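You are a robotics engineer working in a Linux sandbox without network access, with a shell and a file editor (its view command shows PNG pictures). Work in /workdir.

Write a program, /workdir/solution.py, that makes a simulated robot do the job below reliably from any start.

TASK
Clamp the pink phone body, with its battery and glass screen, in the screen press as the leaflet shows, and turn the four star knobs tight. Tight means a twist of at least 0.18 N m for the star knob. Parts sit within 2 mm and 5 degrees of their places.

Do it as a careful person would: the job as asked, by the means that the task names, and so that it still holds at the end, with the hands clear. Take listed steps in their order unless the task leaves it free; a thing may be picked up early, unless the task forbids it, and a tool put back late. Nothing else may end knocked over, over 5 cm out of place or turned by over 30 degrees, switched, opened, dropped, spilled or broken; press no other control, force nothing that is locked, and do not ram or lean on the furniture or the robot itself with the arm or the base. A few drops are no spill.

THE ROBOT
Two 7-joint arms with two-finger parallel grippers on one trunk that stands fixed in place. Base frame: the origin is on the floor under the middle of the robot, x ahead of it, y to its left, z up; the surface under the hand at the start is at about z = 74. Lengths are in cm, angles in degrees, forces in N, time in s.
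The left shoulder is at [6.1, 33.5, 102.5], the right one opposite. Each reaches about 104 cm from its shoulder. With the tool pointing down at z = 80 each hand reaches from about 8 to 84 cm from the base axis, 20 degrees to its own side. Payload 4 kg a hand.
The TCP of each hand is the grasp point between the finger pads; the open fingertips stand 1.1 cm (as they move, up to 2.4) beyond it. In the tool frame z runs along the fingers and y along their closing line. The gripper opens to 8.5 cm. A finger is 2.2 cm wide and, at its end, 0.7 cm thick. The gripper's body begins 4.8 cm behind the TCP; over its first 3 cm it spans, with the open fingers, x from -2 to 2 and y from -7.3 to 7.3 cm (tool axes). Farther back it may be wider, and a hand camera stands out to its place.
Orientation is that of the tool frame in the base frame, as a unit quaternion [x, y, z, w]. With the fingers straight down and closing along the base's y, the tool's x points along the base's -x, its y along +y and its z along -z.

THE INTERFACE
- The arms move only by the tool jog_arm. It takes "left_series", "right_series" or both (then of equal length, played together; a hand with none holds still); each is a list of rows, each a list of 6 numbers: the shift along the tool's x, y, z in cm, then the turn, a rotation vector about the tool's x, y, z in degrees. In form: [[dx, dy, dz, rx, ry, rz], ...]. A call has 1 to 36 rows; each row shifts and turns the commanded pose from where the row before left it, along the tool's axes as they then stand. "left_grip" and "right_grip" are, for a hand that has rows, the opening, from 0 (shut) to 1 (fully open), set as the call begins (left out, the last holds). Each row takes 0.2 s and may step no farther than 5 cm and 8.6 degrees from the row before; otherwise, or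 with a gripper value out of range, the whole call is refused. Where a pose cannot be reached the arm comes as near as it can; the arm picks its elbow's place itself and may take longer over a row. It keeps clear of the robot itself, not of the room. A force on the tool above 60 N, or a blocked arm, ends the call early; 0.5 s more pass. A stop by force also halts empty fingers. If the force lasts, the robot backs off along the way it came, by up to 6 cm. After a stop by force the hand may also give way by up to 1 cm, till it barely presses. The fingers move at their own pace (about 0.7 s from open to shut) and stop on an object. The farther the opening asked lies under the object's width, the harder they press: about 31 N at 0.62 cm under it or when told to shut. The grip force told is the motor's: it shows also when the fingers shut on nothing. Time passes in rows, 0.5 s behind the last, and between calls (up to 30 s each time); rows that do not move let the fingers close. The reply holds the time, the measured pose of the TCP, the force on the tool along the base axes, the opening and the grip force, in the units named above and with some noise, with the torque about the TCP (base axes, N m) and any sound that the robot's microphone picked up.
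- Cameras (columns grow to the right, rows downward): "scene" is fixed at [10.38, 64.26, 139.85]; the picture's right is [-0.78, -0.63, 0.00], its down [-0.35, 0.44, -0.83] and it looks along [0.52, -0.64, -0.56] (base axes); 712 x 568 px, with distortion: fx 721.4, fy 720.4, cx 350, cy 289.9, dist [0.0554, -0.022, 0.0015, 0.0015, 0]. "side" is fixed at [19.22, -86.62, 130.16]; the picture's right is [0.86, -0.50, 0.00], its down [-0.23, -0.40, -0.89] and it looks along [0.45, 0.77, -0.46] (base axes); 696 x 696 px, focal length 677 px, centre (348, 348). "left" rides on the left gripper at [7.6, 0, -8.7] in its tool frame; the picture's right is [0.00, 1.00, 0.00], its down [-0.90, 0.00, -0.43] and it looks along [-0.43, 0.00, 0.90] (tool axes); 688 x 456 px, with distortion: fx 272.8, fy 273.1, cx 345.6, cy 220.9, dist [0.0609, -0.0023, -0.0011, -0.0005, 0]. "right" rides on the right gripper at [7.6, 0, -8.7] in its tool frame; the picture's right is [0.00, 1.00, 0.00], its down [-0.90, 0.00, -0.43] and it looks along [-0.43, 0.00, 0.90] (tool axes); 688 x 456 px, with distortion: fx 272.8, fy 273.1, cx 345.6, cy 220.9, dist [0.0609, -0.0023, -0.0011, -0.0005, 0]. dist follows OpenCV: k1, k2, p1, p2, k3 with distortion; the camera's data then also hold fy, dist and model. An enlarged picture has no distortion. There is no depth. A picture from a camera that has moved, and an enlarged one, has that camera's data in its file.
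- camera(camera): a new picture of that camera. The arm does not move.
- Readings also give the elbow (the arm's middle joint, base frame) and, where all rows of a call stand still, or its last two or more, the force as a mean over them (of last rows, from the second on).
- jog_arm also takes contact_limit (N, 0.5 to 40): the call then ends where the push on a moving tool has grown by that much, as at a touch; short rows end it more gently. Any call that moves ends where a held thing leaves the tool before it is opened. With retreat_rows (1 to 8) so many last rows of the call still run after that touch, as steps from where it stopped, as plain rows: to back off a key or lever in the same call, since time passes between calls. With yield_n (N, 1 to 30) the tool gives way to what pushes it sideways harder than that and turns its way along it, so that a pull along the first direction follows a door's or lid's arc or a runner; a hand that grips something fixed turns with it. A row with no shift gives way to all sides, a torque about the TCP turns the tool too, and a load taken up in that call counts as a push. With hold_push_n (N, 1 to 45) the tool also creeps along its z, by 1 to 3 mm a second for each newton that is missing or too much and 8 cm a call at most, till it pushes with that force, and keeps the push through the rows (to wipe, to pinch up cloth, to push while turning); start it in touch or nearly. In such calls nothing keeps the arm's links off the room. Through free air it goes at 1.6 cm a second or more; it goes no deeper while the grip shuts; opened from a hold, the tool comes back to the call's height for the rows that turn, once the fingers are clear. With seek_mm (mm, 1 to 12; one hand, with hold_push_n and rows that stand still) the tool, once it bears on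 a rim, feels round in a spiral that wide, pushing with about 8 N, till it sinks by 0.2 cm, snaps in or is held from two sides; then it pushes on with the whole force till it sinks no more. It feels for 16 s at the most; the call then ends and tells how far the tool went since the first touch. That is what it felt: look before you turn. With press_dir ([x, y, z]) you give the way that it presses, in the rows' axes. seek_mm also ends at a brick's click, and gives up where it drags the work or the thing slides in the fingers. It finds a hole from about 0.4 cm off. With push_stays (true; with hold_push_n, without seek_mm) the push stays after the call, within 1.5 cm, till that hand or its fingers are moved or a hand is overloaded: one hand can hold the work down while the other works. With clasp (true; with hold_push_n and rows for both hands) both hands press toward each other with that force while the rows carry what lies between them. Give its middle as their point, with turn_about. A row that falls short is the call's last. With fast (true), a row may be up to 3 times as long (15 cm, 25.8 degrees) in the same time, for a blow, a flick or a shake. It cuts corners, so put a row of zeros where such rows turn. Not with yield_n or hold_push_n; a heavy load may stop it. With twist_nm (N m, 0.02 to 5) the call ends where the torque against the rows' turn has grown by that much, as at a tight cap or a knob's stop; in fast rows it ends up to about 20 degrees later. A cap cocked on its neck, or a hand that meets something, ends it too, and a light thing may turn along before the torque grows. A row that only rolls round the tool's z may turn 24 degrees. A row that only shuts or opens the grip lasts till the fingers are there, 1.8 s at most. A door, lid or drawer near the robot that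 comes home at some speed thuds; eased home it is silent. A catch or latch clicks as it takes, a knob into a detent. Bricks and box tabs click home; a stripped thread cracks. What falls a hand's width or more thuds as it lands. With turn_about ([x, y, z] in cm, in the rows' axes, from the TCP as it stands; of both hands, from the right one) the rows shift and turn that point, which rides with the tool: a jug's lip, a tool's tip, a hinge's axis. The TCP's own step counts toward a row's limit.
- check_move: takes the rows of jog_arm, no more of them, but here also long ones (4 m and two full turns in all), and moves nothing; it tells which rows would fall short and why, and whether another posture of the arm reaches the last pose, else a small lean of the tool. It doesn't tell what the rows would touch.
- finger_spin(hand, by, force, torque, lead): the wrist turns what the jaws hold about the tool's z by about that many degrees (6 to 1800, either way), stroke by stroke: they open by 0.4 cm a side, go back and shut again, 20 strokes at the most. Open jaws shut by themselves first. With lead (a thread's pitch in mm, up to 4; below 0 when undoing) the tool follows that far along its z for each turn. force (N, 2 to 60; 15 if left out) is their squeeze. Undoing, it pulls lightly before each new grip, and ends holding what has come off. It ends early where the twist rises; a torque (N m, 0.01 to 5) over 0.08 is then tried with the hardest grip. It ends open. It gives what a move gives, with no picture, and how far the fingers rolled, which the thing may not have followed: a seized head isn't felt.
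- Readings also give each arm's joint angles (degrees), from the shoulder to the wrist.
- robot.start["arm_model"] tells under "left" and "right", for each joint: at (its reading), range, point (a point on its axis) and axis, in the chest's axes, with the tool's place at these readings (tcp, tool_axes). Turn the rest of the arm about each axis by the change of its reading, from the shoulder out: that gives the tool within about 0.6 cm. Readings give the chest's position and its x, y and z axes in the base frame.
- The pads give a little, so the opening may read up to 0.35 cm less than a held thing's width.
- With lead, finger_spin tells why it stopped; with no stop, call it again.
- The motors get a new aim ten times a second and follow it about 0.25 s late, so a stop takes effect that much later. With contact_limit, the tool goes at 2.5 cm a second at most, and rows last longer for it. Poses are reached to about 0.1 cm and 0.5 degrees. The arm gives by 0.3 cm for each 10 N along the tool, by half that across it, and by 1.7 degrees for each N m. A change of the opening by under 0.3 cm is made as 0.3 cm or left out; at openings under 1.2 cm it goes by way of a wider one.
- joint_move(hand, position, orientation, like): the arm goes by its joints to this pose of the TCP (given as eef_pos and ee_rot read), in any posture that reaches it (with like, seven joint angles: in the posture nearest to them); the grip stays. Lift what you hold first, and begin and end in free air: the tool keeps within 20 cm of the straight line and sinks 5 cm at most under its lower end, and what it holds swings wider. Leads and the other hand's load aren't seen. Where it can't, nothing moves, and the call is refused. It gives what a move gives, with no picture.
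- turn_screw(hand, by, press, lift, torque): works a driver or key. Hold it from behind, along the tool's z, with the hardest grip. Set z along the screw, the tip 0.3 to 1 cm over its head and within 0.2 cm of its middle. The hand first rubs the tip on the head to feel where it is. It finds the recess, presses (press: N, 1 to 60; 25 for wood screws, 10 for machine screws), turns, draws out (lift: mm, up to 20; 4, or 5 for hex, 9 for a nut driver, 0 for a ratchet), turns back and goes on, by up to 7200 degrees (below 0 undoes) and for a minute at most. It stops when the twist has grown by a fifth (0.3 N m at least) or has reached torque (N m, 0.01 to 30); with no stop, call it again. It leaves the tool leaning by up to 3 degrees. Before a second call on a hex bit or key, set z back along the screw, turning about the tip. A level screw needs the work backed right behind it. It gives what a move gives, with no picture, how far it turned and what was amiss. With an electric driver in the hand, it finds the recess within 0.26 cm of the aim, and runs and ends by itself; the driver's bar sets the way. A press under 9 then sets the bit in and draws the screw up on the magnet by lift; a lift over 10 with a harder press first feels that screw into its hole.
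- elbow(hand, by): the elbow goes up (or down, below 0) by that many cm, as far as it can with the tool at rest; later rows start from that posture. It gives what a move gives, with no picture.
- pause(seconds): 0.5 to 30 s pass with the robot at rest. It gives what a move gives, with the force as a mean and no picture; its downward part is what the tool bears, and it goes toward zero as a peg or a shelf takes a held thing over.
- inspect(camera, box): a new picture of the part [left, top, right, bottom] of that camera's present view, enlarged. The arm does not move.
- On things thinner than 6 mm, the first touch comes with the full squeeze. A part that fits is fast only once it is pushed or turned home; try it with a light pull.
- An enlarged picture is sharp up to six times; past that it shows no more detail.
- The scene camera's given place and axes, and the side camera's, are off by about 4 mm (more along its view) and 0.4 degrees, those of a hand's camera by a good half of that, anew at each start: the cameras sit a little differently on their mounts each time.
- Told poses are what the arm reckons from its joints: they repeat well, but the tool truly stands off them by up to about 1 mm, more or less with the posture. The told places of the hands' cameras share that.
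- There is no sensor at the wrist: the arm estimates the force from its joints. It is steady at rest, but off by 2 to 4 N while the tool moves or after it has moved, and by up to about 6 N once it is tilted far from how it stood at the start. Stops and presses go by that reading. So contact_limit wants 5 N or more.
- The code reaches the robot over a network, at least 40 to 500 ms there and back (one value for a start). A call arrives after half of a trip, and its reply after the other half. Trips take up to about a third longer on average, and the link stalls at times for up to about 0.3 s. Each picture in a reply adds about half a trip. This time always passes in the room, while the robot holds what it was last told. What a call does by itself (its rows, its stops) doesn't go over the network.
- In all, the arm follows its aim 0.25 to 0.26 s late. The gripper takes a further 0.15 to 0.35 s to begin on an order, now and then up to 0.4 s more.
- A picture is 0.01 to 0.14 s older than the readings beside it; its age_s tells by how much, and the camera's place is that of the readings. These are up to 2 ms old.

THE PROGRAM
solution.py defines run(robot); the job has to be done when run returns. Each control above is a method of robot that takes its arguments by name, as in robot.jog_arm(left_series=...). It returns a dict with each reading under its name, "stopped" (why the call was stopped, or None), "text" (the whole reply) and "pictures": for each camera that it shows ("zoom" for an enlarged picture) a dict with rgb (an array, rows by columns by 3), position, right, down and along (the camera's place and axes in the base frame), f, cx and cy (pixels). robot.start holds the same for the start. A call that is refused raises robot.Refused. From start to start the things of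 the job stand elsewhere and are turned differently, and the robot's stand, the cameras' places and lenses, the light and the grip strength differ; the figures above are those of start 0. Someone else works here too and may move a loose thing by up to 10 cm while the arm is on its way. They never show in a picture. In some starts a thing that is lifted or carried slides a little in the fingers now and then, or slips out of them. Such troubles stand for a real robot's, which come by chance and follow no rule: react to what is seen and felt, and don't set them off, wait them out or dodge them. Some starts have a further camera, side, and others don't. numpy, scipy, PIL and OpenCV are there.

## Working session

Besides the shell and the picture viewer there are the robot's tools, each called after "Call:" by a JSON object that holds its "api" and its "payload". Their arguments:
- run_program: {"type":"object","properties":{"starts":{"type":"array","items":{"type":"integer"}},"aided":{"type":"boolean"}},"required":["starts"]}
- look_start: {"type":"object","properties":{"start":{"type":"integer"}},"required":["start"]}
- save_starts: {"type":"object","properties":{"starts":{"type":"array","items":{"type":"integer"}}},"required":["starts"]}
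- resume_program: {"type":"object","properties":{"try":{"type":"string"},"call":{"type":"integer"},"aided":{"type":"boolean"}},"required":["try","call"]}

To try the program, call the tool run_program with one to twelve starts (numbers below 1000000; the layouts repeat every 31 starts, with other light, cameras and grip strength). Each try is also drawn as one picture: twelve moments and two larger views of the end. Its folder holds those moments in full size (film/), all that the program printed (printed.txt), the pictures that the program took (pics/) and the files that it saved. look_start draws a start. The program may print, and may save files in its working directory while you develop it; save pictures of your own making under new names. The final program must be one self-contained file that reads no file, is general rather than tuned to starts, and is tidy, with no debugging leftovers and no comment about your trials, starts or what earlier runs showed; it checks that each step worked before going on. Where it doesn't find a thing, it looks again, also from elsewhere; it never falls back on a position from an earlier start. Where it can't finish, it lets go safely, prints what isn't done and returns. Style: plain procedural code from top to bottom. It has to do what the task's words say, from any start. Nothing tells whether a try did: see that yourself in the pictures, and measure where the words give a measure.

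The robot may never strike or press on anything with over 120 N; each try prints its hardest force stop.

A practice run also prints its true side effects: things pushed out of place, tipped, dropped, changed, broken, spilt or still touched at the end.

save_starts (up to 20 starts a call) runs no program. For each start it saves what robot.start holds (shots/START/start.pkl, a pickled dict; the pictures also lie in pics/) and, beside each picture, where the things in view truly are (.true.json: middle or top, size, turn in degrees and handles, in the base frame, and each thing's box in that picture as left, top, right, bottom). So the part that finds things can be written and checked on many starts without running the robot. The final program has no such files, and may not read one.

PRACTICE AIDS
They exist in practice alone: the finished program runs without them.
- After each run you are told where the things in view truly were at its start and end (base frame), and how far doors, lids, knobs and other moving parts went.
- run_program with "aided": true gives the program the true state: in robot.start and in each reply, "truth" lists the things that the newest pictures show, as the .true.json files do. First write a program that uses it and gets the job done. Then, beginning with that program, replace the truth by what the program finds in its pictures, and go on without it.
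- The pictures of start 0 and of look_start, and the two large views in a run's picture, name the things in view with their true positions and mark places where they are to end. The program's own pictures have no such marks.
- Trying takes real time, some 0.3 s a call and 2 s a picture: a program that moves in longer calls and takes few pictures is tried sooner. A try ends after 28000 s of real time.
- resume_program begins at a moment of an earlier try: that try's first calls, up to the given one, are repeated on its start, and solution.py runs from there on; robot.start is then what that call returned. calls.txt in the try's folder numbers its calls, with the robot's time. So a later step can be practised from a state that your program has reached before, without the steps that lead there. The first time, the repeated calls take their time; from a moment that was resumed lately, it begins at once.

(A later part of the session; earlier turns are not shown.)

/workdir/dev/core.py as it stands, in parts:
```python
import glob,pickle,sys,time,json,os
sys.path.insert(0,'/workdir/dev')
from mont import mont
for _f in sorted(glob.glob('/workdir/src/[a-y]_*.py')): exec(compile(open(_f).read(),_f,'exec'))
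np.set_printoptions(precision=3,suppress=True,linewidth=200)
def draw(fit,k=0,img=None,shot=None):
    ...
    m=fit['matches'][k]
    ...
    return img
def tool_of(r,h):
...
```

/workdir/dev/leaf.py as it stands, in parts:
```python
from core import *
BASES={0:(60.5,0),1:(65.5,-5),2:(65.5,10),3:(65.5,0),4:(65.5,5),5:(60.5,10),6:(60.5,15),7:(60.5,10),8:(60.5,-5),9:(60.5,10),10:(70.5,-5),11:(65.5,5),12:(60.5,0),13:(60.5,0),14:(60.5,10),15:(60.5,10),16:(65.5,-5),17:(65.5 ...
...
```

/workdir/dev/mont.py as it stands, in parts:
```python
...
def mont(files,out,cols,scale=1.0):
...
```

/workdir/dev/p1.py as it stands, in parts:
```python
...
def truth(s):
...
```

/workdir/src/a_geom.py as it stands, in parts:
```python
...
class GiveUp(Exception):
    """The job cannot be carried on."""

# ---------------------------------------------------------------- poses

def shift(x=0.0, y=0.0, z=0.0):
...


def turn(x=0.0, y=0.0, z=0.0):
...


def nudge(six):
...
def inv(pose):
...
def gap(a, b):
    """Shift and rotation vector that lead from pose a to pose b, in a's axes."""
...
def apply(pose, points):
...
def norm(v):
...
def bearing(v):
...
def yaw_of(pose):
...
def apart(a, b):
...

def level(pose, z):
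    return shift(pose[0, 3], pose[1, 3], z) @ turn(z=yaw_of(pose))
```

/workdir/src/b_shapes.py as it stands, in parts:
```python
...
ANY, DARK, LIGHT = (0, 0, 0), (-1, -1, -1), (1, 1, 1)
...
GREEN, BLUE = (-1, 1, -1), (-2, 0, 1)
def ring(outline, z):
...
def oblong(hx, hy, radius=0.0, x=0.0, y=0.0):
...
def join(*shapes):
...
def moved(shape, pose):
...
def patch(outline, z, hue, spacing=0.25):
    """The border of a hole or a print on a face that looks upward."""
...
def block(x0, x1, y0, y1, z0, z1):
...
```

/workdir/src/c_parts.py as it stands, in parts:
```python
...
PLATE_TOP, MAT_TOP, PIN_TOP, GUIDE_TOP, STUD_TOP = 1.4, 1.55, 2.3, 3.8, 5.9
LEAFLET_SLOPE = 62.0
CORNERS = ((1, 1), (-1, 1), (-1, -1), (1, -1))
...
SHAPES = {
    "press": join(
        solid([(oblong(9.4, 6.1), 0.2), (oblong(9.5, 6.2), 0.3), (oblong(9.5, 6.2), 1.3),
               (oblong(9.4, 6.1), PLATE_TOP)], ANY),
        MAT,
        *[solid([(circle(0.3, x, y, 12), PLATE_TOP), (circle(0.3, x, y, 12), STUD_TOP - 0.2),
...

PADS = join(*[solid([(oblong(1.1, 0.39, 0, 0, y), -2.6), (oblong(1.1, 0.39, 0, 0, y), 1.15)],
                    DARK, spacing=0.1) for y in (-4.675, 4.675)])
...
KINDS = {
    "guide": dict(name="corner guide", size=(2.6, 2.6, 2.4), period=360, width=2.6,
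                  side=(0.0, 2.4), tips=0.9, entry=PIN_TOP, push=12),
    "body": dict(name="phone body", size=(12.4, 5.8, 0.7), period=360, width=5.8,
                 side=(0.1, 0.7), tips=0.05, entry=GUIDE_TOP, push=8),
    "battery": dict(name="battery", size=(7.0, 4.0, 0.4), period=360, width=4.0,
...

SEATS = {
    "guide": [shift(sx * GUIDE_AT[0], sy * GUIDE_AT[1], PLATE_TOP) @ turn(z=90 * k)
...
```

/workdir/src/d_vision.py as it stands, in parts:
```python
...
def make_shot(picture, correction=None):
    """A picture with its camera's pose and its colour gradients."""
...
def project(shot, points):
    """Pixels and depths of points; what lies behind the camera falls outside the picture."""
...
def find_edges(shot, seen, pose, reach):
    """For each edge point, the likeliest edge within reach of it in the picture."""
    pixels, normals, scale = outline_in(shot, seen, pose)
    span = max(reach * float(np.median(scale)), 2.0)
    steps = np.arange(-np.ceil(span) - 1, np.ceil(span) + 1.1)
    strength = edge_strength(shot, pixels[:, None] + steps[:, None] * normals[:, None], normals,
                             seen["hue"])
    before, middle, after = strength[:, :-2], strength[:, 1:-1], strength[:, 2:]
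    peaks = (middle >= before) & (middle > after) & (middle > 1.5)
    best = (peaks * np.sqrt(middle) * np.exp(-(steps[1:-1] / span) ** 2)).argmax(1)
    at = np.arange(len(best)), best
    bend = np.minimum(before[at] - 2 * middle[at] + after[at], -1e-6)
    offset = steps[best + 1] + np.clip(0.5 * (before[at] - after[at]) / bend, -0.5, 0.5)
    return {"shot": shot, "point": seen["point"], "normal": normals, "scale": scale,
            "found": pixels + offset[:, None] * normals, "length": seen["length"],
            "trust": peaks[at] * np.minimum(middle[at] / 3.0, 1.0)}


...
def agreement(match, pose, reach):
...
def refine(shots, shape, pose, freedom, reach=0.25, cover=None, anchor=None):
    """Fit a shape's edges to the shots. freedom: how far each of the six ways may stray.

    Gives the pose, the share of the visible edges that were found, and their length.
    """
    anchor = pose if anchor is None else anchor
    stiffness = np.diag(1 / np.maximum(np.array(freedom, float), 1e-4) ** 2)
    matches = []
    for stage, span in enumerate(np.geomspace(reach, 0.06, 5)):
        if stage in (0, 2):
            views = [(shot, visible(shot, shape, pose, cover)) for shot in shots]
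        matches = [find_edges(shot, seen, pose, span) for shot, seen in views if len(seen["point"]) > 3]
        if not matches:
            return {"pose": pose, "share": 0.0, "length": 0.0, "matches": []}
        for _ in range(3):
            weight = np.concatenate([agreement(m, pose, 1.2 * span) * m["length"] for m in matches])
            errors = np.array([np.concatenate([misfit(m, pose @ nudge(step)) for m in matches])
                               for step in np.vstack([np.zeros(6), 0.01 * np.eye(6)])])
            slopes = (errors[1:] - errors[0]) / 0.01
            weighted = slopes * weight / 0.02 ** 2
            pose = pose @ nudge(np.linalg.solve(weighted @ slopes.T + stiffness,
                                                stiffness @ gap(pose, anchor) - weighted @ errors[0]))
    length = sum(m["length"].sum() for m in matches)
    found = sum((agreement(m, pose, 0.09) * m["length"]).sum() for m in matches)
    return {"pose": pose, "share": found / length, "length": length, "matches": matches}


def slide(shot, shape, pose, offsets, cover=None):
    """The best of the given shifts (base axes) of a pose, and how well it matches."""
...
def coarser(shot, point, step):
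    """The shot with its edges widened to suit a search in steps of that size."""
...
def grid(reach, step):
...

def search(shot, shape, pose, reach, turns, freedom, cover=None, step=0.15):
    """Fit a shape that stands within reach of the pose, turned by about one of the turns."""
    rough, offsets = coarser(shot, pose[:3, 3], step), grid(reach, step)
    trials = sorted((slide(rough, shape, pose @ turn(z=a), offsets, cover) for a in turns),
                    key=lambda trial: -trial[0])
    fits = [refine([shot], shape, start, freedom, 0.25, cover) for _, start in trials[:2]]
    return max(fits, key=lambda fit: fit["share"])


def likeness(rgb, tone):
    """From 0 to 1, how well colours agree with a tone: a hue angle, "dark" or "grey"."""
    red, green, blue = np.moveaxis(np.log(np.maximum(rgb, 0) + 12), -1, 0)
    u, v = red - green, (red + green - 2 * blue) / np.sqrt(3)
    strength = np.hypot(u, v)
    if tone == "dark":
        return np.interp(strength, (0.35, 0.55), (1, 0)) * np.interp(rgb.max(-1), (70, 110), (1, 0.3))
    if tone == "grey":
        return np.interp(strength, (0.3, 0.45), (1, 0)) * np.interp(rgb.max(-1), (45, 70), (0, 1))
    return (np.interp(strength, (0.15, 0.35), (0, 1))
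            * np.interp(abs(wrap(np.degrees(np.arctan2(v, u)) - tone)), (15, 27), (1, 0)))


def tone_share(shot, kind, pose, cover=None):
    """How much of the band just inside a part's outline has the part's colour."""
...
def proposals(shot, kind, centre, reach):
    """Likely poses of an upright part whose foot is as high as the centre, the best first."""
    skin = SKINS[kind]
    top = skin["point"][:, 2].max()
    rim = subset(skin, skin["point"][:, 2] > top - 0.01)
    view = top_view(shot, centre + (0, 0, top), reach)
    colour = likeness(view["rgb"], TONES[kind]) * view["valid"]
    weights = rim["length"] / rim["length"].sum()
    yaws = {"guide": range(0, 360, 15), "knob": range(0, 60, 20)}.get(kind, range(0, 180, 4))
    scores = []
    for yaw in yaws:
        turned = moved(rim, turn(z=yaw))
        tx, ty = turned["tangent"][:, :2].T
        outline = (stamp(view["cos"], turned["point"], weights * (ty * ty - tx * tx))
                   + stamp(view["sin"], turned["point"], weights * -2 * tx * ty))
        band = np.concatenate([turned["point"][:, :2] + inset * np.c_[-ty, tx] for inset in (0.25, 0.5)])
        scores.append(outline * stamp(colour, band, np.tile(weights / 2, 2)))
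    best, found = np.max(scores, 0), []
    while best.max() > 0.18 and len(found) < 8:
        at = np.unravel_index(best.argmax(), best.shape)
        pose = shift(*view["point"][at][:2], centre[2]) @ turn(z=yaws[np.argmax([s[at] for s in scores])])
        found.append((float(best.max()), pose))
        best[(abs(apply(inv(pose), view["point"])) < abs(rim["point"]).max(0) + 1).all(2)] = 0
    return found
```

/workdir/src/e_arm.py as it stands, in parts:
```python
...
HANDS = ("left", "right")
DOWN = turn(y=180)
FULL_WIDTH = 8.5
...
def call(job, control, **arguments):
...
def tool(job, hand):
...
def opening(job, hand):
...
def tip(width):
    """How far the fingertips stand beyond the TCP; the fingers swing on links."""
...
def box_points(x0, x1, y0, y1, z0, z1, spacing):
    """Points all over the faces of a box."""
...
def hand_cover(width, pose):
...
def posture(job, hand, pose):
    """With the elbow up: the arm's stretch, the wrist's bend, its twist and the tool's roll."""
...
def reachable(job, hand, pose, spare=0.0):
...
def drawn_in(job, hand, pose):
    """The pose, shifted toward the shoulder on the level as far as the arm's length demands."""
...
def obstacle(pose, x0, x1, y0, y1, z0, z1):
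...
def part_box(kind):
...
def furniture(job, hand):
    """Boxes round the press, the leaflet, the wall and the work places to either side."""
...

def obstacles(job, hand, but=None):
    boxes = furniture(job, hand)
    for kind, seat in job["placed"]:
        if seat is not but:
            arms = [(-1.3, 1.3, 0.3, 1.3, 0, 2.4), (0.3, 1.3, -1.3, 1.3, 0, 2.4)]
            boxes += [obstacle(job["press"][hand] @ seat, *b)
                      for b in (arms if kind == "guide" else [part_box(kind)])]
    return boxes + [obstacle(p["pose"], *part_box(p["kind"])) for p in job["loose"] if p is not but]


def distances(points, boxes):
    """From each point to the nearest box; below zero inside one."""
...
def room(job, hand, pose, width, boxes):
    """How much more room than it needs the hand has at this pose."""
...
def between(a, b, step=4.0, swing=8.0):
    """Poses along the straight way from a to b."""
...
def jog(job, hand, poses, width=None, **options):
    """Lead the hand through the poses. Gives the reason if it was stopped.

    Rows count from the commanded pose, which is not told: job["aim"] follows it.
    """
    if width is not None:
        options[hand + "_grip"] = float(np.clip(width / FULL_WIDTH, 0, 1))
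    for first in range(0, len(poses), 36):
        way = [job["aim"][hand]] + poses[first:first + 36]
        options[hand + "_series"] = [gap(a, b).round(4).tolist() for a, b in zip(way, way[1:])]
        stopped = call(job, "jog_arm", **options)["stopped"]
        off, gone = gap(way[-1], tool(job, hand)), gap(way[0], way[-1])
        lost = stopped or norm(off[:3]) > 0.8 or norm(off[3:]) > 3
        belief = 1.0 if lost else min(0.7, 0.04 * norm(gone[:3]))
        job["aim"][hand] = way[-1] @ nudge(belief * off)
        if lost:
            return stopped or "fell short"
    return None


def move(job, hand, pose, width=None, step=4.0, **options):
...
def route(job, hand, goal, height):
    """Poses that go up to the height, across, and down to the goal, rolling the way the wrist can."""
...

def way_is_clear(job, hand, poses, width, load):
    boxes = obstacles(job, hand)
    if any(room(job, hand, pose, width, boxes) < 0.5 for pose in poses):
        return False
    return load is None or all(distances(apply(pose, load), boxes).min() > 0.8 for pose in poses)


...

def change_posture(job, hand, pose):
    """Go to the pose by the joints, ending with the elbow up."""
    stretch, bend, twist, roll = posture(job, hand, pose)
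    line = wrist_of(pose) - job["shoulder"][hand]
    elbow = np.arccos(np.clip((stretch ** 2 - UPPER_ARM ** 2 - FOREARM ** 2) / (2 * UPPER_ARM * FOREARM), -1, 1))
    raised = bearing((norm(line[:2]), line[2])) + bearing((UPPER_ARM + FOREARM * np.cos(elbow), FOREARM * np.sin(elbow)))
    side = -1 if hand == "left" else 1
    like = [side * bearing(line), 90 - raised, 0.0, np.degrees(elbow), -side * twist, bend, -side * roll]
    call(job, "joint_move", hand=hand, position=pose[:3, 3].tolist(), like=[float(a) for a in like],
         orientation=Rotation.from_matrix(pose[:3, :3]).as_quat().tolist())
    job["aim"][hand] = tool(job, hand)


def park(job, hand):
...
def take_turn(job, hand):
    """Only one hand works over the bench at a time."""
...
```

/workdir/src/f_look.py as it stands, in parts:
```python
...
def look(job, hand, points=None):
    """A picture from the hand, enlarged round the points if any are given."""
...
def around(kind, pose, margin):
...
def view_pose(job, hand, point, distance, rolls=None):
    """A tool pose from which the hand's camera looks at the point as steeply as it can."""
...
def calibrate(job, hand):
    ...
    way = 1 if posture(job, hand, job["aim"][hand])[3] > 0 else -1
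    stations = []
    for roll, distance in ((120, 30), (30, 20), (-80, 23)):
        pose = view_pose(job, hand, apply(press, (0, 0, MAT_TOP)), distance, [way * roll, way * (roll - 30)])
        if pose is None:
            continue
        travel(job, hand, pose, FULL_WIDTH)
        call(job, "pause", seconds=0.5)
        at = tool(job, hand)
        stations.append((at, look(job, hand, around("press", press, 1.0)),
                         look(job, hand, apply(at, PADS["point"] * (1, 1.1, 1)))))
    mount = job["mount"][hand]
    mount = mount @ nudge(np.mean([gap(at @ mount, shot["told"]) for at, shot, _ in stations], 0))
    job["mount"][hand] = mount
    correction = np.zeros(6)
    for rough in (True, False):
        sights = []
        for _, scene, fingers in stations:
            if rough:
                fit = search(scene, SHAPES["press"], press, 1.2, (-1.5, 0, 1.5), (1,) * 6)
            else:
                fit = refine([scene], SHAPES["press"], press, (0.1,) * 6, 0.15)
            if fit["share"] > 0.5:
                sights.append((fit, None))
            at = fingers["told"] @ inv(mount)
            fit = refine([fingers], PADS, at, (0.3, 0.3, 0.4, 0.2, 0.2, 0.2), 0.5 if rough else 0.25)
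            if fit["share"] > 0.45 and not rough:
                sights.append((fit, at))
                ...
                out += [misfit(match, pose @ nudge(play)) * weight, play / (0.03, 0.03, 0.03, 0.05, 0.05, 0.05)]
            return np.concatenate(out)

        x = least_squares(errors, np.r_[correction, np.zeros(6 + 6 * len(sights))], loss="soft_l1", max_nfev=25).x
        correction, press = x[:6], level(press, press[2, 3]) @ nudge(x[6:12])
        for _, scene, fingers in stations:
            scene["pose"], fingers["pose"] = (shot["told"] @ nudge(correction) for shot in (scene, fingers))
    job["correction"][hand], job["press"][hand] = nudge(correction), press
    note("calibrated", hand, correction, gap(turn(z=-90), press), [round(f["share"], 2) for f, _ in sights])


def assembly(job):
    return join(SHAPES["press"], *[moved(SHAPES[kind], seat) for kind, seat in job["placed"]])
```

View /workdir/view/a.png

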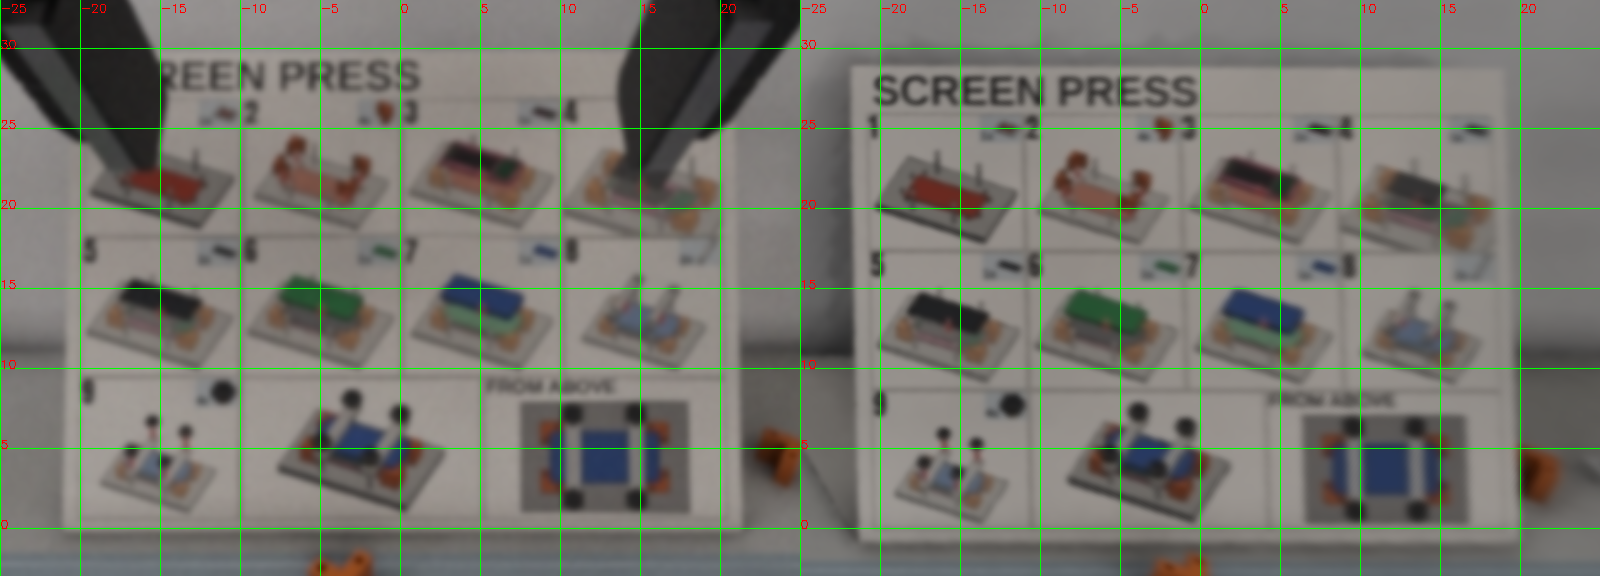

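```bash
cd /workdir && python - <<'E'
p='src/c_parts.py';s=open(p).read()
s=s.replace('''PADS = join(''','''LEAFLET = moved(join(patch(oblong(21.0, 14.85, 0, 0, 14.85), 0, LIGHT, 1.0),
                     patch(oblong(5.3, 3.45, 0, 12.7, 4.6), 0, DARK, 0.5),
                     patch(oblong(1.5, 1.6, 0, 12.7, 4.6), 0, BLUE, 0.5)), turn(x=LEAFLET_SLOPE))
PADS = join(''',1)
open(p,'w').write(s)
p='src/d_vision.py';s=open(p).read()
s=s.replace('''    weights = rim["length"] / rim["length"].sum()
''','''    lengthwise = (abs(rim["tangent"][:, 0]) > 0.7).astype(int)
    weights = rim["length"] / np.bincount(lengthwise, rim["length"])[lengthwise] / 2
''')
s=s.replace('''"length": seen["length"],
            "trust"''','''"length": seen["length"],
            "group": np.where((seen["face1"] == seen["face2"]).all(1), 2, abs(seen["tangent"][:, 0]) > 0.7),
            "trust"''')
s=s.replace('''    Gives the pose, the share of the visible edges that were found, and their length.
''','''    Gives the pose, the visible edges' length, the share of them that was found, and the
    weakest such share among the long edges, the short edges and the markings.
''')
s=s.replace('''"share": 0.0, "length": 0.0, "matches": []}''','''"share": 0.0, "weakest": 0.0, "length": 0.0, "matches": []}''')
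s=s.replace('''    length = sum(m["length"].sum() for m in matches)
    found = sum((agreement(m, pose, 0.09) * m["length"]).sum() for m in matches)
    return {"pose": pose, "share": found / length, "length": length, "matches": matches}
''','''    length = sum(np.bincount(m["group"], m["length"], 3) for m in matches)
    found = sum(np.bincount(m["group"], agreement(m, pose, 0.09) * m["length"], 3) for m in matches)
    return {"pose": pose, "share": found.sum() / length.sum(), "weakest": ((found + 0.5) / (length + 0.5)).min(),
            "length": length.sum(), "matches": matches}
''')
open(p,'w').write(s)
E
cat > src/g_find.py <<'E'
# ---------------------------------------------------------------- finding things

def overview(job):
    """A picture from the fixed camera and one from each hand."""
    return [make_shot(call(job, "camera", camera="scene")["pictures"]["scene"])] + [look(job, h) for h in HANDS]


def press_in(shots):
    """The press's pose as the best of the shots shows it, with its y pointing away from the robot."""
    fits = []
    for shot in shots:
        for _, pose in proposals(shot, "press", np.array([60.0, 0.0, BENCH]), 45)[:3]:
            pose = pose if pose[0, 1] > 0 else pose @ turn(z=180)
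            fit = search(shot, SHAPES["press"], pose, 1.0, (-2, 0, 2), (1, 1, 0.01, 0.01, 0.01, 5), step=0.25)
            if fit["share"] > 0.45 and tone_share(shot, "press", fit["pose"]) > 0.6:
                fits.append(fit)
    return max(fits, key=lambda fit: fit["share"] * fit["length"])["pose"] if fits else None


def leaflet_in(shots, press):
    trials = [(*slide(coarser(shot, apply(press, (0, 20, 0)), 0.4), LEAFLET, press @ shift(x, 19),
                      grid(6, 0.4)), shot) for shot in shots for x in (-10, 0, 10)]
    fits = [refine([shot], LEAFLET, pose, (1, 1, 0.01, 0.01, 0.01, 1), 0.6) for _, pose, shot in trials]
    best = max(fits, key=lambda fit: fit["share"] ** 2 * fit["length"])
    note("leaflet", gap(press, best["pose"]), best["share"], best["length"])
    return best["pose"] if best["share"] > 0.5 and best["length"] > 50 else None


E
sed -i 's/^LEAFLET_SLOPE = 62.0/BENCH, RACK_TOP, LEAFLET_SLOPE = 74.0, 1.0, 62.0/' src/c_parts.py
cat >> dev/core.py <<'E'
def note(*a): print('  ',*[round(float(x),3) if isinstance(x,(float,np.floating)) else x for x in a])
def show(*a): pass
E
cat > dev/p3.py <<'E'
from p1 import *
for s in range(22):
    d=pickle.load(open(f'shots/{s}/start.pkl','rb'));P0=shift(*BASES[s],74)@turn(z=-90);t=time.time()
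    shots=[make_shot(d['pictures'][c]) for c in('scene','left','right')]
    for sh,c in zip(shots[1:],HANDS): sh['cover']=hand_cover(8.5,tool_of(d,c))
    P=press_in(shots);print(s,gap(P0,P),round(time.time()-t,1),end='')
    leaflet_in(shots,P)
E
python dev/p3.py
```

```text
0 [ 0.033 -0.191 -0.117 -0.008  0.005 -0.047] 3.0   leaflet [-0.187 19.247  0.041  0.001  0.013  0.302] 0.82 73.397
1 [-0.088 -1.075 -0.046  0.001  0.015 -0.366] 2.9   leaflet [-8.671 18.071  0.02  -0.024 -0.026 -0.918] 0.611 169.9
2 [ 0.394 -0.226 -0.023 -0.    -0.021  0.234] 2.8   leaflet [-0.312 19.186  0.022  0.003  0.002 -0.239] 0.874 79.28
3 [-0.129 -0.04   0.028  0.001  0.004  0.265] 2.8   leaflet [-1.511 19.033 -0.    -0.     0.001 -3.043] 0.992 30.92
4 [-0.086  0.171 -0.015  0.     0.011 -0.115] 2.7   leaflet [-1.246 19.348  0.023 -0.035  0.006  0.161] 0.543 190.8
5 [ 0.071  0.237  0.053  0.004  0.015 -0.272] 2.8   leaflet [-1.035 17.915 -0.001 -0.039 -0.001 -0.249] 0.556 190.8
6 [-1.226 -1.036 -0.029 -0.014  0.023  0.103] 2.7   leaflet [-0.024 18.886  0.127 -0.016  0.073 -0.143] 0.645 190.8
7 [ 0.246  0.204 -0.04  -0.009 -0.013 -0.489] 2.7   leaflet [-0.608 19.727  0.027  0.003  0.006 -0.469] 0.807 91.25
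8 [ 0.05   0.172 -0.034  0.002  0.004 -0.314] 3.0   leaflet [-0.519 18.589  0.037  0.002  0.005  0.983] 0.847 82.25
9 [-0.012 -0.27   0.017  0.003 -0.014 -0.148] 2.8   leaflet [-0.307 17.819  0.072  0.001  0.002 -1.716] 0.879 88.25
10 [-1.299  0.265 -0.005  0.002  0.01   0.042] 2.7   leaflet [ 6.848 17.471 -0.027  0.003  0.003 -1.914] 0.862 83.31
11 [-0.183  0.298  0.001  0.015  0.     1.147] 2.7   leaflet [-4.738 19.987  0.038  0.002 -0.009  0.088] 0.817 84.3
12 [-0.164 -0.567  0.015  0.001 -0.013 -0.336] 2.6   leaflet [-0.953 19.648  0.043 -0.034 -0.055 -0.923] 0.524 190.8
13 [-0.505  0.796  0.042  0.007  0.022 -0.396] 2.7   leaflet [ 0.062 19.716  0.     0.004 -0.001 -0.083] 0.837 82.3
14 [-0.272  0.077  0.03  -0.001  0.004  0.405] 2.6   leaflet [ 2.575 21.599  0.071 -0.034  0.009  0.597] 0.543 190.8
15 [ 0.197  0.064 -0.019 -0.013 -0.002 -0.207] 2.6   leaflet [ 1.975 19.616  0.065 -0.002 -0.014  2.603] 0.794 82.3
16 [ 0.309 -0.26  -0.032 -0.015 -0.012 -0.069] 2.6   leaflet [-3.992 20.018  0.033  0.001 -0.004  0.566] 0.822 64.759
17 [-1.405  1.595  0.02   0.     0.033 -0.595] 2.7   leaflet [ 2.416 17.557 -0.018  0.005  0.003  0.539] 0.845 79.29
18 [ 0.109  0.058 -0.022 -0.001  0.003  0.129] 2.6   leaflet [ 0.265 16.779 -0.016 -0.027  0.024  0.46 ] 0.438 190.8
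19 [-0.034  0.221 -0.007 -0.013 -0.011  0.116] 2.6   leaflet [ 1.406 19.834  0.047  0.002 -0.006  0.773] 0.876 76.29
20 [-0.162 -0.454 -0.077 -0.003  0.011  0.236] 2.6   leaflet [-0.655 19.24   0.019  0.001  0.002  0.872] 0.957 50.205
21 [ 0.126 -0.278 -0.026 -0.005 -0.015  0.487] 2.6   leaflet [ 1.059 19.1    0.057 -0.1    0.06   1.617] 0.547 190.8
```

```bash
cd /workdir && python - <<'E'
p='src/d_vision.py';s=open(p).read()
old=s[s.index('def search('):s.index('def likeness(')]
s=s.replace(old,'''def search(shot, shape, poses, reach, freedom, cover=None, step=0.15):
    """Fit a shape that stands about as one of the poses, and within reach of it on the level."""
    rough, offsets = coarser(shot, poses[0][:3, 3], step), grid(reach, step)
    trials = sorted((slide(rough, shape, pose, offsets, cover) for pose in poses), key=lambda trial: -trial[0])
    fits = [refine([shot], shape, start, freedom, 1.6 * step, cover) for _, start in trials[:2]]
    return max(fits, key=lambda fit: fit["share"])


''')
s=s.replace("turned = moved(rim, turn(z=yaw))","stencil = moved(rim, turn(z=yaw))").replace('turned["','stencil["')
open(p,'w').write(s)
p='src/a_geom.py';s=open(p).read()
s=s.replace('''def level(pose, z):''','''def turned(pose, angles):
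    return [pose @ turn(z=angle) for angle in angles]


def level(pose, z):''')
s=s.replace('''# ---------------------------------------------------------------- poses''','''class Slipped(Exception):
    """The hand has lost the part that it held."""


# ---------------------------------------------------------------- poses''')
open(p,'w').write(s)
p='src/f_look.py';s=open(p).read()
s=s.replace('''search(scene, SHAPES["press"], press, 1.2, (-1.5, 0, 1.5), (1,) * 6)''','''search(scene, SHAPES["press"], turned(press, (-1.5, 0, 1.5)), 2.5, (1,) * 6)''')
s=s.replace('''around("press", press, 1.0)''','''around("press", press, 1.5)''')
s=s.replace('''        at = tool(job, hand)
        stations''','''        at = tool(job, hand)
        job["views"].append(look(job, hand))
        stations''')
s=s.replace('''[round(f["share"], 2) for f, _ in sights])''','''np.array([f["share"] for f, _ in sights]))''')
s=s[:s.index('def assembly(')]
open(p,'w').write(s)
p='src/e_arm.py';s=open(p).read()
s=s.replace('''def obstacles(job, hand, but=None):
    boxes = furniture(job, hand)
''','''def obstacles(job, hand, but=None):
    boxes = furniture(job, hand) + job["racks"]
''')
s=s.replace('''        job["aim"][hand] = way[-1] @ nudge(belief * off)
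''','''        job["aim"][hand] = way[-1] @ nudge(belief * off)
        load = job["load"]
        if load and load["hand"] == hand and opening(job, hand) < load["least"]:
            raise Slipped
''')
old=s[s.index('def way_is_clear('):s.index('def change_posture(')]
s=s.replace(old,'''def way_is_clear(job, hand, poses, width):
    boxes, load = obstacles(job, hand), job["load"]
    if any(room(job, hand, pose, width, boxes) < 0.5 for pose in poses):
        return False
    if not load:
        return True
    boxes.append(obstacle(job["press"][hand], -99, 99, -99, 99, -9, 0))
    points = apply(load["pose"], box_points(*part_box(load["kind"]), 1.0))
    return all(distances(apply(pose, points), boxes).min() > 0.8 for pose in poses)


def travel(job, hand, goal, width=None):
    """Take the hand to a pose in free air, by the lowest clear way."""
    start = job["aim"][hand]
    widest = max(opening(job, hand), width or 0.0)
    for rise in (0, 2, 4, 7, 11, 16, 22):
        poses = route(job, hand, goal, min(start[2, 3], goal[2, 3]) + rise)
        fine = [p for a, b in zip([start] + poses, poses) for p in between(a, b, 1.8)]
        middle = [p for p in fine if all(apart(p, q) > 0.5 or norm(gap(p, q)[3:]) > 5 for q in (start, goal))]
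        if not job["press"] or way_is_clear(job, hand, middle, widest):
            break
    if jog(job, hand, poses, width):
        move(job, hand, drawn_in(job, hand, shift(z=7) @ job["aim"][hand]))
        change_posture(job, hand, drawn_in(job, hand, shift(z=7) @ goal))
        move(job, hand, goal)


''')
open(p,'w').write(s)
E
cat > src/g_find.py <<'E'
# ---------------------------------------------------------------- finding things

ON_RACKS = ("body", "battery", "glass", "foam")
LYING = (1, 1, 0.03, 0.1, 0.1, 10)
SURVEY = ((-20, 0), (22, -8), (25, 14), (0, -16), (-2, 10), (36, -18), (-22, -18))


def find_press(job):
    """Take a first fix on the press from all cameras; its y is to point away from the robot."""
    for _ in range(2):
        shots = [make_shot(call(job, "camera", camera="scene")["pictures"]["scene"])]
        fits = []
        for shot in shots + [look(job, hand) for hand in HANDS]:
            for _, pose in proposals(shot, "press", np.array([60.0, 0.0, BENCH]), 45)[:3]:
                pose = pose if pose[0, 1] > 0 else pose @ turn(z=180)
                fit = search(shot, SHAPES["press"], turned(pose, (-2, 0, 2)), 1.0, LYING, step=0.25)
                if fit["share"] > 0.45 and tone_share(shot, "press", fit["pose"]) > 0.6:
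                    fits.append((fit["share"] * fit["length"] / norm(gap(shot["pose"], pose)[:3]), fit["pose"]))
        if fits:
            job["press"] = dict.fromkeys(HANDS, max(fits, key=lambda fit: fit[0])[1])
            return
        for hand in HANDS:
            park(job, hand)
    raise GiveUp("the press was not found")


def find_leaflet(job):
    start = job["press"]["left"] @ shift(y=19)
    fits = [search(shot, LEAFLET, turned(start, (-3, 0, 3)), 12, (1, 1, 0.01, 0.01, 0.01, 2), step=0.4)
            for shot in job.pop("views")]
    best = max(fits, key=lambda fit: fit["share"] ** 2 * fit["length"])
    note("leaflet", gap(job["press"]["left"], best["pose"]), best["share"], best["length"])
    if best["share"] > 0.45 and best["length"] > 40:
        job["leaflet"] = best["pose"]


def assembly(job, kinds=tuple(KINDS)):
    return join(SHAPES["press"], *[moved(SHAPES[kind], seat) for kind, seat in job["placed"] if kind in kinds])


def cover_of(job, hand, pose):
    """Triangles of all known things that may hide a part lying at the pose."""
    return np.concatenate([apply(job["press"][hand], assembly(job)["triangle"])] + [
        apply(part["pose"], block(*part_box(part["kind"]))["triangle"])
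        for part in job["loose"] if 2 < apart(part["pose"], pose) < 15])


def believable(shot, kind, fit, cover=None):
    x, y, _ = KINDS[kind]["size"]
    return (fit["share"] > 0.55 and fit["weakest"] > 0.3 and fit["length"] > x + y
            and tone_share(shot, kind, fit["pose"], cover) > 0.45)


def sight(job, hand, kind, pose, reach, angles):
    """Look closely for a part that lies near the pose. Gives its pose if it is there."""
    shot, cover = look(job, hand, around(kind, pose, reach + 0.5)), cover_of(job, hand, pose)
    fit = search(shot, SHAPES[kind], turned(pose, angles), reach, LYING, cover)
    show("sight " + kind, shot, fit)
    note("  sight", kind, pose[:3, 3], gap(pose, fit["pose"]), fit["share"], fit["weakest"], fit["length"], tone_share(shot, kind, fit["pose"], cover))
    return level(fit["pose"], fit["pose"][2, 3]) if believable(shot, kind, fit, cover) else None


def missing(job, kind):
    known = [k for k, _ in job["placed"]] + [part["kind"] for part in job["loose"]]
    return len(SEATS[kind]) - known.count(kind)


def scan(job, hand, point):
    """Look round the point for the parts whose places are not known."""
    shot, bench = look(job, hand), job["press"][hand][2, 3]
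    show("scan", shot)
    for kind in ("body", "foam", "plate", "guide", "glass", "battery", "knob", "bar"):
        angles = {"guide": range(0, 360, 12), "knob": range(0, 60, 10)}.get(kind) or [
            a + b for a in (-3, 0, 3) for b in range(0, KINDS[kind]["period"], 180)]
        for height in (RACK_TOP, 0.0) if kind in ON_RACKS else (0.0,):
            if not missing(job, kind):
                break
            for _, pose in proposals(shot, kind, np.r_[point[:2], bench + height], 28):
                middle = pose[None, :3, 3] + (0, 0, 0.2)
                if not missing(job, kind) or distances(middle, obstacles(job, hand))[0] < 0.1:
                    continue
                cover = cover_of(job, hand, pose)
                fit = search(shot, SHAPES[kind], turned(pose, angles), 1.5, LYING, cover, 0.2)
                pose = sight(job, hand, kind, fit["pose"], 0.6, angles) if believable(shot, kind, fit, cover) else None
                if pose is not None:
                    job["loose"].append({"kind": kind, "pose": pose})
                    if height:
                        job["racks"].append(obstacle(pose, -3.8, 3.8, -5.5, 5.5, -2, -0.2))


def survey(job, kinds, near=None):
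    """Look over the bench from place to place till all parts of these kinds are found."""
    points = [] if near is None else [near]
    for offset, rolls in ((0, None), (5, (-90, 90, -60, 60))):
        points += [apply(job["press"]["left"], (x + offset, y - offset, 0)) for x, y in SURVEY]
        while points and any(missing(job, kind) for kind in kinds):
            point = points.pop(0)
            hand = "left" if point[1] > 0 else "right"
            pose = view_pose(job, hand, point, 36, rolls)
            if pose is not None:
                take_turn(job, hand)
                travel(job, hand, pose, FULL_WIDTH)
                scan(job, hand, point)


E
cat > src/h_handle.py <<'E'
# ---------------------------------------------------------------- choosing a grip

def grip_pose(kind, yaw, lean, along=0.0, skew=0.0):
    """The tool's pose in the part's frame: jaws level, leaning about their closing line."""
    spec = KINDS[kind]
    leaning = DOWN @ turn(y=lean)
    pad = apply(leaning, box_points(-1.1, 1.1, 0, 0, tip(spec["width"]) - 3.7, tip(spec["width"]), 0.1))
    tips = spec["tips"] if kind not in ("guide", "knob") else np.interp(abs(lean), (10, 45), (spec["tips"], 0.3))
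    rise = tips - pad[:, 2].min()
    bearing_part = pad[(pad[:, 2] + rise >= spec["side"][0]) & (pad[:, 2] + rise <= spec["side"][1])]
    return turn(z=yaw) @ shift(along) @ turn(z=skew) @ shift(-bearing_part[:, 0].mean(), 0, rise) @ leaning


@lru_cache(maxsize=None)
def grips(kind):
    """The ways to hold a part. A rough one only serves to fetch it nearer."""
    width, found = KINDS[kind]["width"], []
    ways = {"guide": [(yaw, 0.3 if yaw < 180 else -0.3, 0) for yaw in (0, 90, 180, 270)],
            "knob": [(yaw, 0, 0) for yaw in range(0, 360, 60)],
            "bar": [(yaw, x, skew) for yaw in (0, 180) for x in (0, -3, 3) for skew in (0, -25, 25, -50, 50)],
            "plate": [(yaw, x, skew) for yaw in (0, 180) for x in (0, -3, 3) for skew in (0, -20, 20)]}
    for yaw, along, skew in ways.get(kind, [(0, 0, 0), (180, 0, 0)]):
        span = (width + 2.2 * np.sin(np.radians(abs(skew)))) / np.cos(np.radians(skew))
        for lean in (0, 5, -5, 10, -10, 20, -20, 30, -30, 40, -40, 50, -50):
            found.append({"pose": grip_pose(kind, yaw, lean, along, skew), "held": grip_pose(kind, yaw, lean, along),
                          "lean": lean, "yaw": yaw, "span": span,
                          "effort": 0.3 * abs(lean) + 0.6 * abs(skew) + 4 * abs(along),
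                          "rough": bool(skew or abs(along) > 1 or abs(lean) > 30)})
    return sorted(found, key=lambda grasp: grasp["effort"])


def can_hold(job, hand, pose, width, boxes, rise=2.0):
    return (reachable(job, hand, pose) and reachable(job, hand, shift(z=rise) @ pose)
            and room(job, hand, pose, width, boxes) >= 0)


def strain(job, hand, pose):
    stretch, _, _, roll = posture(job, hand, pose)
    return 0.03 * abs(roll) + 3 * max(stretch - 71, 0)


def free_seats(job, kind):
    return [seat for seat in SEATS[kind] if not any(k == kind and apart(s, seat) < 1 for k, s in job["placed"])]


def sweep(job, hand, seat, lean):
    """The widest clockwise stroke round a knob's seat: its first and last yaw there."""
    grasp, at = grip_pose("knob", 0, lean), job["press"][hand] @ shift(*seat[:3, 3])
    boxes = furniture(job, hand) + [obstacle(job["press"][hand] @ other, *part_box("knob")[:5], 2.7)
                                    for other in SEATS["knob"] if apart(other, seat) > 1]
    middle = bearing(at[:3, 3] - job["shoulder"][hand]) + 180 - yaw_of(at)
    best, first = (0.0, 0.0), None
    for yaw in middle + np.arange(153, -154, -9):
        if not can_hold(job, hand, at @ turn(z=yaw) @ grasp, KNOB_OPEN, boxes):
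            first = None
            continue
        first = yaw if first is None else first
        best = max(best, (first, yaw), key=lambda arc: arc[0] - arc[1])
    return best


def seatings(job, kind):
    """The ways to put a part in place, by hand and grip: the effort, and the seat."""
    spec, found = KINDS[kind], {}
    for hand in HANDS:
        boxes, press = obstacles(job, hand), job["press"][hand]
        for seat in free_seats(job, kind):
            arcs = {lean: sweep(job, hand, seat, lean) for lean in (0, 10, 20, 30)} if kind == "knob" else {}
            for k, grasp in enumerate(grips(kind)):
                choices = [found.get((hand, k), (np.inf, None))]
                if kind == "knob":
                    first, last = arcs.get(grasp["lean"], (0, 0))
                    if first - last > 70:
                        choices.append(((306 - first + last) / 2, seat @ turn(z=first - grasp["yaw"])))
                elif not grasp["rough"]:
                    choices += [(abs(grasp["lean"]) + strain(job, hand, press @ way @ grasp["held"]), way)
                                for way in turned(seat, range(0, 360, spec["period"]))
                                if can_hold(job, hand, press @ way @ grasp["held"], spec["width"] + LET_GO, boxes,
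                                            spec["entry"] + HOVER - seat[2, 3])]
                if choices[-1][1] is not None:
                    found[hand, k] = min(choices, key=lambda choice: choice[0])
    return found


def takings(job, part):
    """The ways to take a loose part, by hand and grip: the effort, and how wide to open."""
    found = {}
    for hand in HANDS:
        boxes = obstacles(job, hand, part)
        for k, grasp in enumerate(grips(part["kind"])):
            pose = part["pose"] @ grasp["pose"]
            if grasp["rough"] and len(found) > 12:
                continue
            for spare, effort in ((1.4, 0), (0.7, 15)):
                if can_hold(job, hand, pose, min(grasp["span"] + spare + 0.3, FULL_WIDTH), boxes):
                    found[hand, k] = effort + grasp["effort"] + strain(job, hand, pose), grasp["span"] + spare
                    break
    return found


def free_spots(job, hand, kind, part=None):
    """Places on the bench with room for a part and for the fingers round it."""
    press = job["press"][hand]
    spots = apply(press, grid(28, 4) + (6, 0, 0))
    spots = spots[(spots[:, 0] > press[0, 3] - 25) & (spots[:, 0] < press[0, 3] + 6)]
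    clear = distances(spots + (0, 0, 0.5), obstacles(job, hand, part))
    return spots[clear > min(KINDS[kind]["size"][0] / 2 + 3, clear.max() - 1)]


def plan(job, part, seated):
    """The easiest way on for a part: straight to a seat, or to a spot where it can be taken anew."""
    kind, taken = part["kind"], takings(job, part)
    plans = [{"effort": taken[way][0] + seated[way][0], "way": way, "seat": seated[way][1]}
             for way in taken if way in seated]
    if taken and seated and not any(p["effort"] < REGRIP for p in plans):
        firsts = sorted(taken, key=lambda way: taken[way][0])[:4]
        seconds = sorted(seated, key=lambda way: seated[way][0])[:6]
        boxes, all_grips = obstacles(job, firsts[0][0], part), grips(kind)
        detours = []
        for spot in free_spots(job, firsts[0][0], kind, part):
            for pose in turned(shift(*spot), range(0, 360, 30)):
                first, second = ([(ways[hand, k][0] + strain(job, hand, pose @ all_grips[k]["held"]), (hand, k))
                                  for hand, k in best if reachable(job, hand, pose @ all_grips[k]["held"], 1.5)]
                                 for ways, best in ((taken, firsts), (seated, seconds)))
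                if first and second:
                    carry = 0.1 * (apart(pose, part["pose"]) + apart(pose, job["press"]["left"]))
                    detours.append((min(first)[0] + min(second)[0] + carry, min(first)[1], min(second)[1], pose))
        for effort, first, second, pose in sorted(detours, key=lambda detour: detour[0]):
            if all(can_hold(job, hand, pose @ all_grips[k]["held"], KINDS[kind]["width"] + 2, boxes)
                   for hand, k in (first, second)):
                plans.append({"effort": effort + REGRIP, "way": first, "spot": pose})
                break
    if not plans:
        return None
    best = min(plans, key=lambda p: p["effort"])
    hand, k = best["way"]
    return dict(best, part=part, hand=hand, grasp=grips(kind)[k], width=taken[hand, k][1])


E
python - <<'E'
p='/workdir/src/c_parts.py';s=open(p).read()
s=s.replace('''SEATS = {''','''HOVER, LET_GO, KNOB_OPEN, REGRIP = 1.5, 0.8, 3.5, 28.0

SEATS = {''')
open(p,'w').write(s)
E
cat > src/y_begin.py <<'E'
def begin(robot):
    job = {"robot": robot, "now": robot.start, "press": {}, "leaflet": None, "placed": [], "loose": [],
           "racks": [], "views": [], "load": None, "aim": {}, "shoulder": {}, "lens": {}, "mount": {},
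           "correction": {}}
    chest = shift(*robot.start["chest position"])
    chest[:3, :3] = np.array(robot.start["chest axes"], float).T
    for hand in HANDS:
        shot = make_shot(call(job, "camera", camera=hand)["pictures"][hand])
        job["aim"][hand] = tool(job, hand)
        job["shoulder"][hand] = apply(chest, [6.0, 33.0 if hand == "left" else -33.0, 0])
        job["lens"][hand] = {key: shot[key] for key in ("f", "centre", "dist", "size")}
        job["mount"][hand] = inv(tool(job, hand)) @ shot["told"]
        job["correction"][hand] = np.eye(4)
    return job


E
cat > dev/p4.py <<'E'
from p1 import *
LEAF={1:(-8.7,18),10:(6.8,17.5),11:(-4.7,20),16:(-4,20),14:(2.5,21),15:(2,19.6),17:(1,19),3:(-1.5,19)}
def fake(s):
    P0=shift(*BASES[s],74)@turn(z=-90)
    job={'press':dict.fromkeys(HANDS,P0),'leaflet':P0@shift(*LEAF.get(s,(0,19.2))),'placed':[],'loose':truth(s),'racks':[],'load':None,'shoulder':{'left':np.array([6,33,102.5]),'right':np.array([6,-33,102.5])}}
    job['racks']=[obstacle(p['pose'],-3.8,3.8,-5.5,5.5,-2,-.2) for p in job['loose'] if p['kind'] in ON_RACKS]
    return job
if __name__=='__main__':
  for s in eval(sys.argv[1]):
    job=fake(s);out=[];t=time.time()
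    for kind in KINDS:
        for _ in range(10):
            if not free_seats(job,kind): break
            parts=[p for p in job['loose'] if p['kind']==kind]
            seated=seatings(job,kind)
            if not seated: out.append(kind+' NOSEAT')
            if not parts: job['placed'].append((kind,free_seats(job,kind)[0]));continue
            plans=[p for p in (plan(job,q,seated) for q in parts) if p]
            if not plans: out.append('%s NOPLAN %s'%(kind,[(q['pose'][:2,3],round(yaw_of(q['pose']))) for q in parts]));break
            p=min(plans,key=lambda p:p['effort'])
            out.append('%s%s%d%s%s'%(kind[:2],p['hand'][0].upper(),p['grasp']['lean'],'*' if 'spot' in p else '','~%.1f'%p['width'] if abs(p['width']-KINDS[kind]['width']-1.4)>.01 else ''))
            if 'spot' in p: p['part']['pose']=p['spot']
            else: job['loose']=[q for q in job['loose'] if q is not p['part']];job['placed'].append((kind,p['seat']))
    print(s,BASES[s],round(time.time()-t),' '.join(out),flush=True)
E
export OMP_NUM_THREADS=1 OPENBLAS_NUM_THREADS=1; (timeout 560 python dev/p4.py 'range(0,11)' > /tmp/a.txt 2>&1 & timeout 560 python dev/p4.py 'range(11,22)' > /tmp/b.txt 2>&1; wait); cat /tmp/a.txt /tmp/b.txt
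```

```text
0 (60.5, 0) 13 guR0 guR0 guR20 guR-20 boL0 battery NOSEAT battery NOPLAN [(array([46.6,  6. ]), 25)] glL0 foL0 plR0 baR0 baR20*~6.8 baR0 knR0 knR0 knR0 knL0
1 (65.5, -5) 11 guR0 guR0 guL0 guR0 boL0 battery NOSEAT battery NOPLAN [(array([51. , 13.3]), 1)] glL0 foL0 plR0 baR0 baR0 knR0 knR0 knR10 knR30* knR10
2 (65.5, 10) 18 guL0 guL0 guR0 guL0 boL0 battery NOSEAT battery NOPLAN [(array([56.4, 29.8]), 36)] glL0 foL0 plR5 baL0 baR40*~6.8 baL0 knR0 knR0* knL0 knR10* knL0 knR-30* knL0
3 (65.5, 0) 13 guR0 guR0 guR0 guR10* guL0 boL0 battery NOSEAT battery NOPLAN [(array([61.1, 19.4]), 13)] glL0 foL0 plR0 baR0 baL0 knR0 knR0 knR0 knR30* knL0
4 (65.5, 5) 16 guL0 guL0 guR0 guR-40* guL0 boL0 battery NOSEAT battery NOPLAN [(array([53.6, 24.2]), 13)] glL0 foL0 plR0 baR0 baL20*~4.4 baL0 knR0 knR0 knL20* knL0 knR20
5 (60.5, 10) 11 guR0 guL0 guL0 guR0 boL-5 battery NOSEAT battery NOPLAN [(array([44.6, 21.5]), 14)] glL0 foL0 plR0 baL0 baR20 knR0 knL0 knL0 knL10
6 (60.5, 15) 11 guL0 guL0 guL0 guL0 boL0 battery NOSEAT battery NOPLAN [(array([50.8, 34.2]), 12)] glL0 foL0 plL0 baL0 baR-20*~4.4 baR0 knR0 knL0 knL10 knL10
7 (60.5, 10) 10 guL0 guL0 guL0 guR5 boL0 battery NOSEAT battery NOPLAN [(array([54.3, 28.1]), 29)] glL0 foL0 plL0 baR0 baL5 knR0 knR0 knR0 knL20
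8 (60.5, -5) 10 guR0 guL0 guR0 guR10 boL0 battery NOSEAT battery NOPLAN [(array([50.2, 16.3]), 8)] glL0 foL0 plR0 baR0 baL10 knL0 knR0 knL0 knR0
9 (60.5, 10) 12 guL0 guR0 guL0 guL5 boL0 battery NOSEAT battery NOPLAN [(array([52.4, 31.9]), 17)] glL0 foL0 plR0 baL0 baR0 knR0 knR0 knR0 knR0* knL0
10 (70.5, -5) 10 guR0 guR20 guR20* guR0 guL20* guL10 boR0 battery NOSEAT battery NOPLAN [(array([54.8,  5.3]), 20)] glL20 foL20 plR0 baR0 baR5 knR0 knR0 knR20 knR20
11 (65.5, 5) 11 guR0 guL0 guR-5 guL20* guL0 boL0 battery NOSEAT battery NOPLAN [(array([57. , 27.1]), 10)] glL0 foL0 plL0 baR0 baL0 knR0 knL0 knR0 knL10
12 (60.5, 0) 11 guL0 guR0 guR0 guL0 boR0 battery NOSEAT battery NOPLAN [(array([44.6, 13. ]), 35)] glL0 foL0 plR0 baR0 baR-20*~4.4 baR0 knR0 knL0 knR0 knR10
13 (60.5, 0) 13 guR0 guL0 guL0 guL0 boL0 battery NOSEAT battery NOPLAN [(array([47.9, 14.7]), 6)] glL0 foL0 plR0 baR0 baR0 knL0 knR0 knR0 knR-40* knR0
14 (60.5, 10) 11 guR0 guL0 guR0 guR20* guL0 boL-5 battery NOSEAT battery NOPLAN [(array([48.7, 27.1]), 34)] glL0 foL0 plL0 baR0 baR5 knL0 knR0 knL0 knL10
15 (60.5, 10) 11 guL0 guR0 guL0 guR0 boL0 battery NOSEAT battery NOPLAN [(array([46.1, 28.7]), -9)] glL0 foL0 plR-30 baR0 baR20 knR0 knR0 knR0 knL20
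16 (65.5, -5) 11 guR0 guL0 guL20 guR20* guR0 boL0 battery NOSEAT battery NOPLAN [(array([58.5, 11.6]), -4)] glL0 foL0 plR0 baL0 baR0 knR0 knR0 knR0 knR10
17 (65.5, -5) 12 guR0 guR0 guR0 guL0 boL0 battery NOSEAT battery NOPLAN [(array([49.6,  3.2]), 24)] glL0 foL0 plR0 baR-10 baR0*~3.7 baR0 knR0 knR0 knR10 knR20
18 (60.5, -5) 11 guR0 guR0 guR0 guR-10 boL0 battery NOSEAT battery NOPLAN [(array([48.4,  8.4]), 33)] glL0 foL0 plR-5 baR0 baR0 knR0 knR0 knR0 knR10
19 (60.5, -5) 10 guR0 guR0 guR5 guide NOPLAN [(array([ 51.7, -45.3]), 118)] boL0 battery NOSEAT battery NOPLAN [(array([46.8,  0.2]), 30)] glL0 foL0 plR0 baR0 baR0 knR0 knR0 knR0 knR0
20 (60.5, 10) 12 guL0 guR0 guL0 guR10 boL0 battery NOSEAT battery NOPLAN [(array([52.9, 32.6]), 29)] glL0 foL0 plL0 baL0 baR0 knR0 knR0 knL10 knR10
21 (65.5, 5) 14 guL0 guL0 guL0 guR0 boL0 battery NOSEAT battery NOPLAN [(array([51.7, 24.3]), -22)] glL0 foL0 plL0 baR0 baR-30*~4.4 baL0 knR0 knR0 knR10* knL0 knR10
```

```bash
cd /workdir && cat > dev/t2.py <<'E'
from p4 import *
ims=[]
for s,c in ((19,'right'),(19,'side'),(18,'right'),(18,'side'),(1,'right'),(8,'side')):
    d=pickle.load(open(f'shots/{s}/start.pkl','rb'));job=fake(s)
    sh=make_shot(d['pictures'][c]);K=3;img=cv2.resize(d['pictures'][c]['rgb'][:,:,::-1],None,fx=K,fy=K,interpolation=cv2.INTER_CUBIC)
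    for into,h in furniture(job,'left')[2:6]:
        for z in(-1,1):
            cv2.polylines(img,[(K*project(sh,apply(inv(into),ring(oblong(h[0],h[1]),z*h[2]+(z<0))))[0]).astype(np.int32)],True,(0,255,0) if z>0 else (0,0,255))
    u,v=K*project(sh,apply(job['press']['left'],[46,-4,2]))[0]
    ims.append(cv2.getRectSubPix(img,(560,520),(float(u),float(v))))
mont(ims,'view/a.png',3)
E
python dev/t2.py
```

```text
(no output)
```

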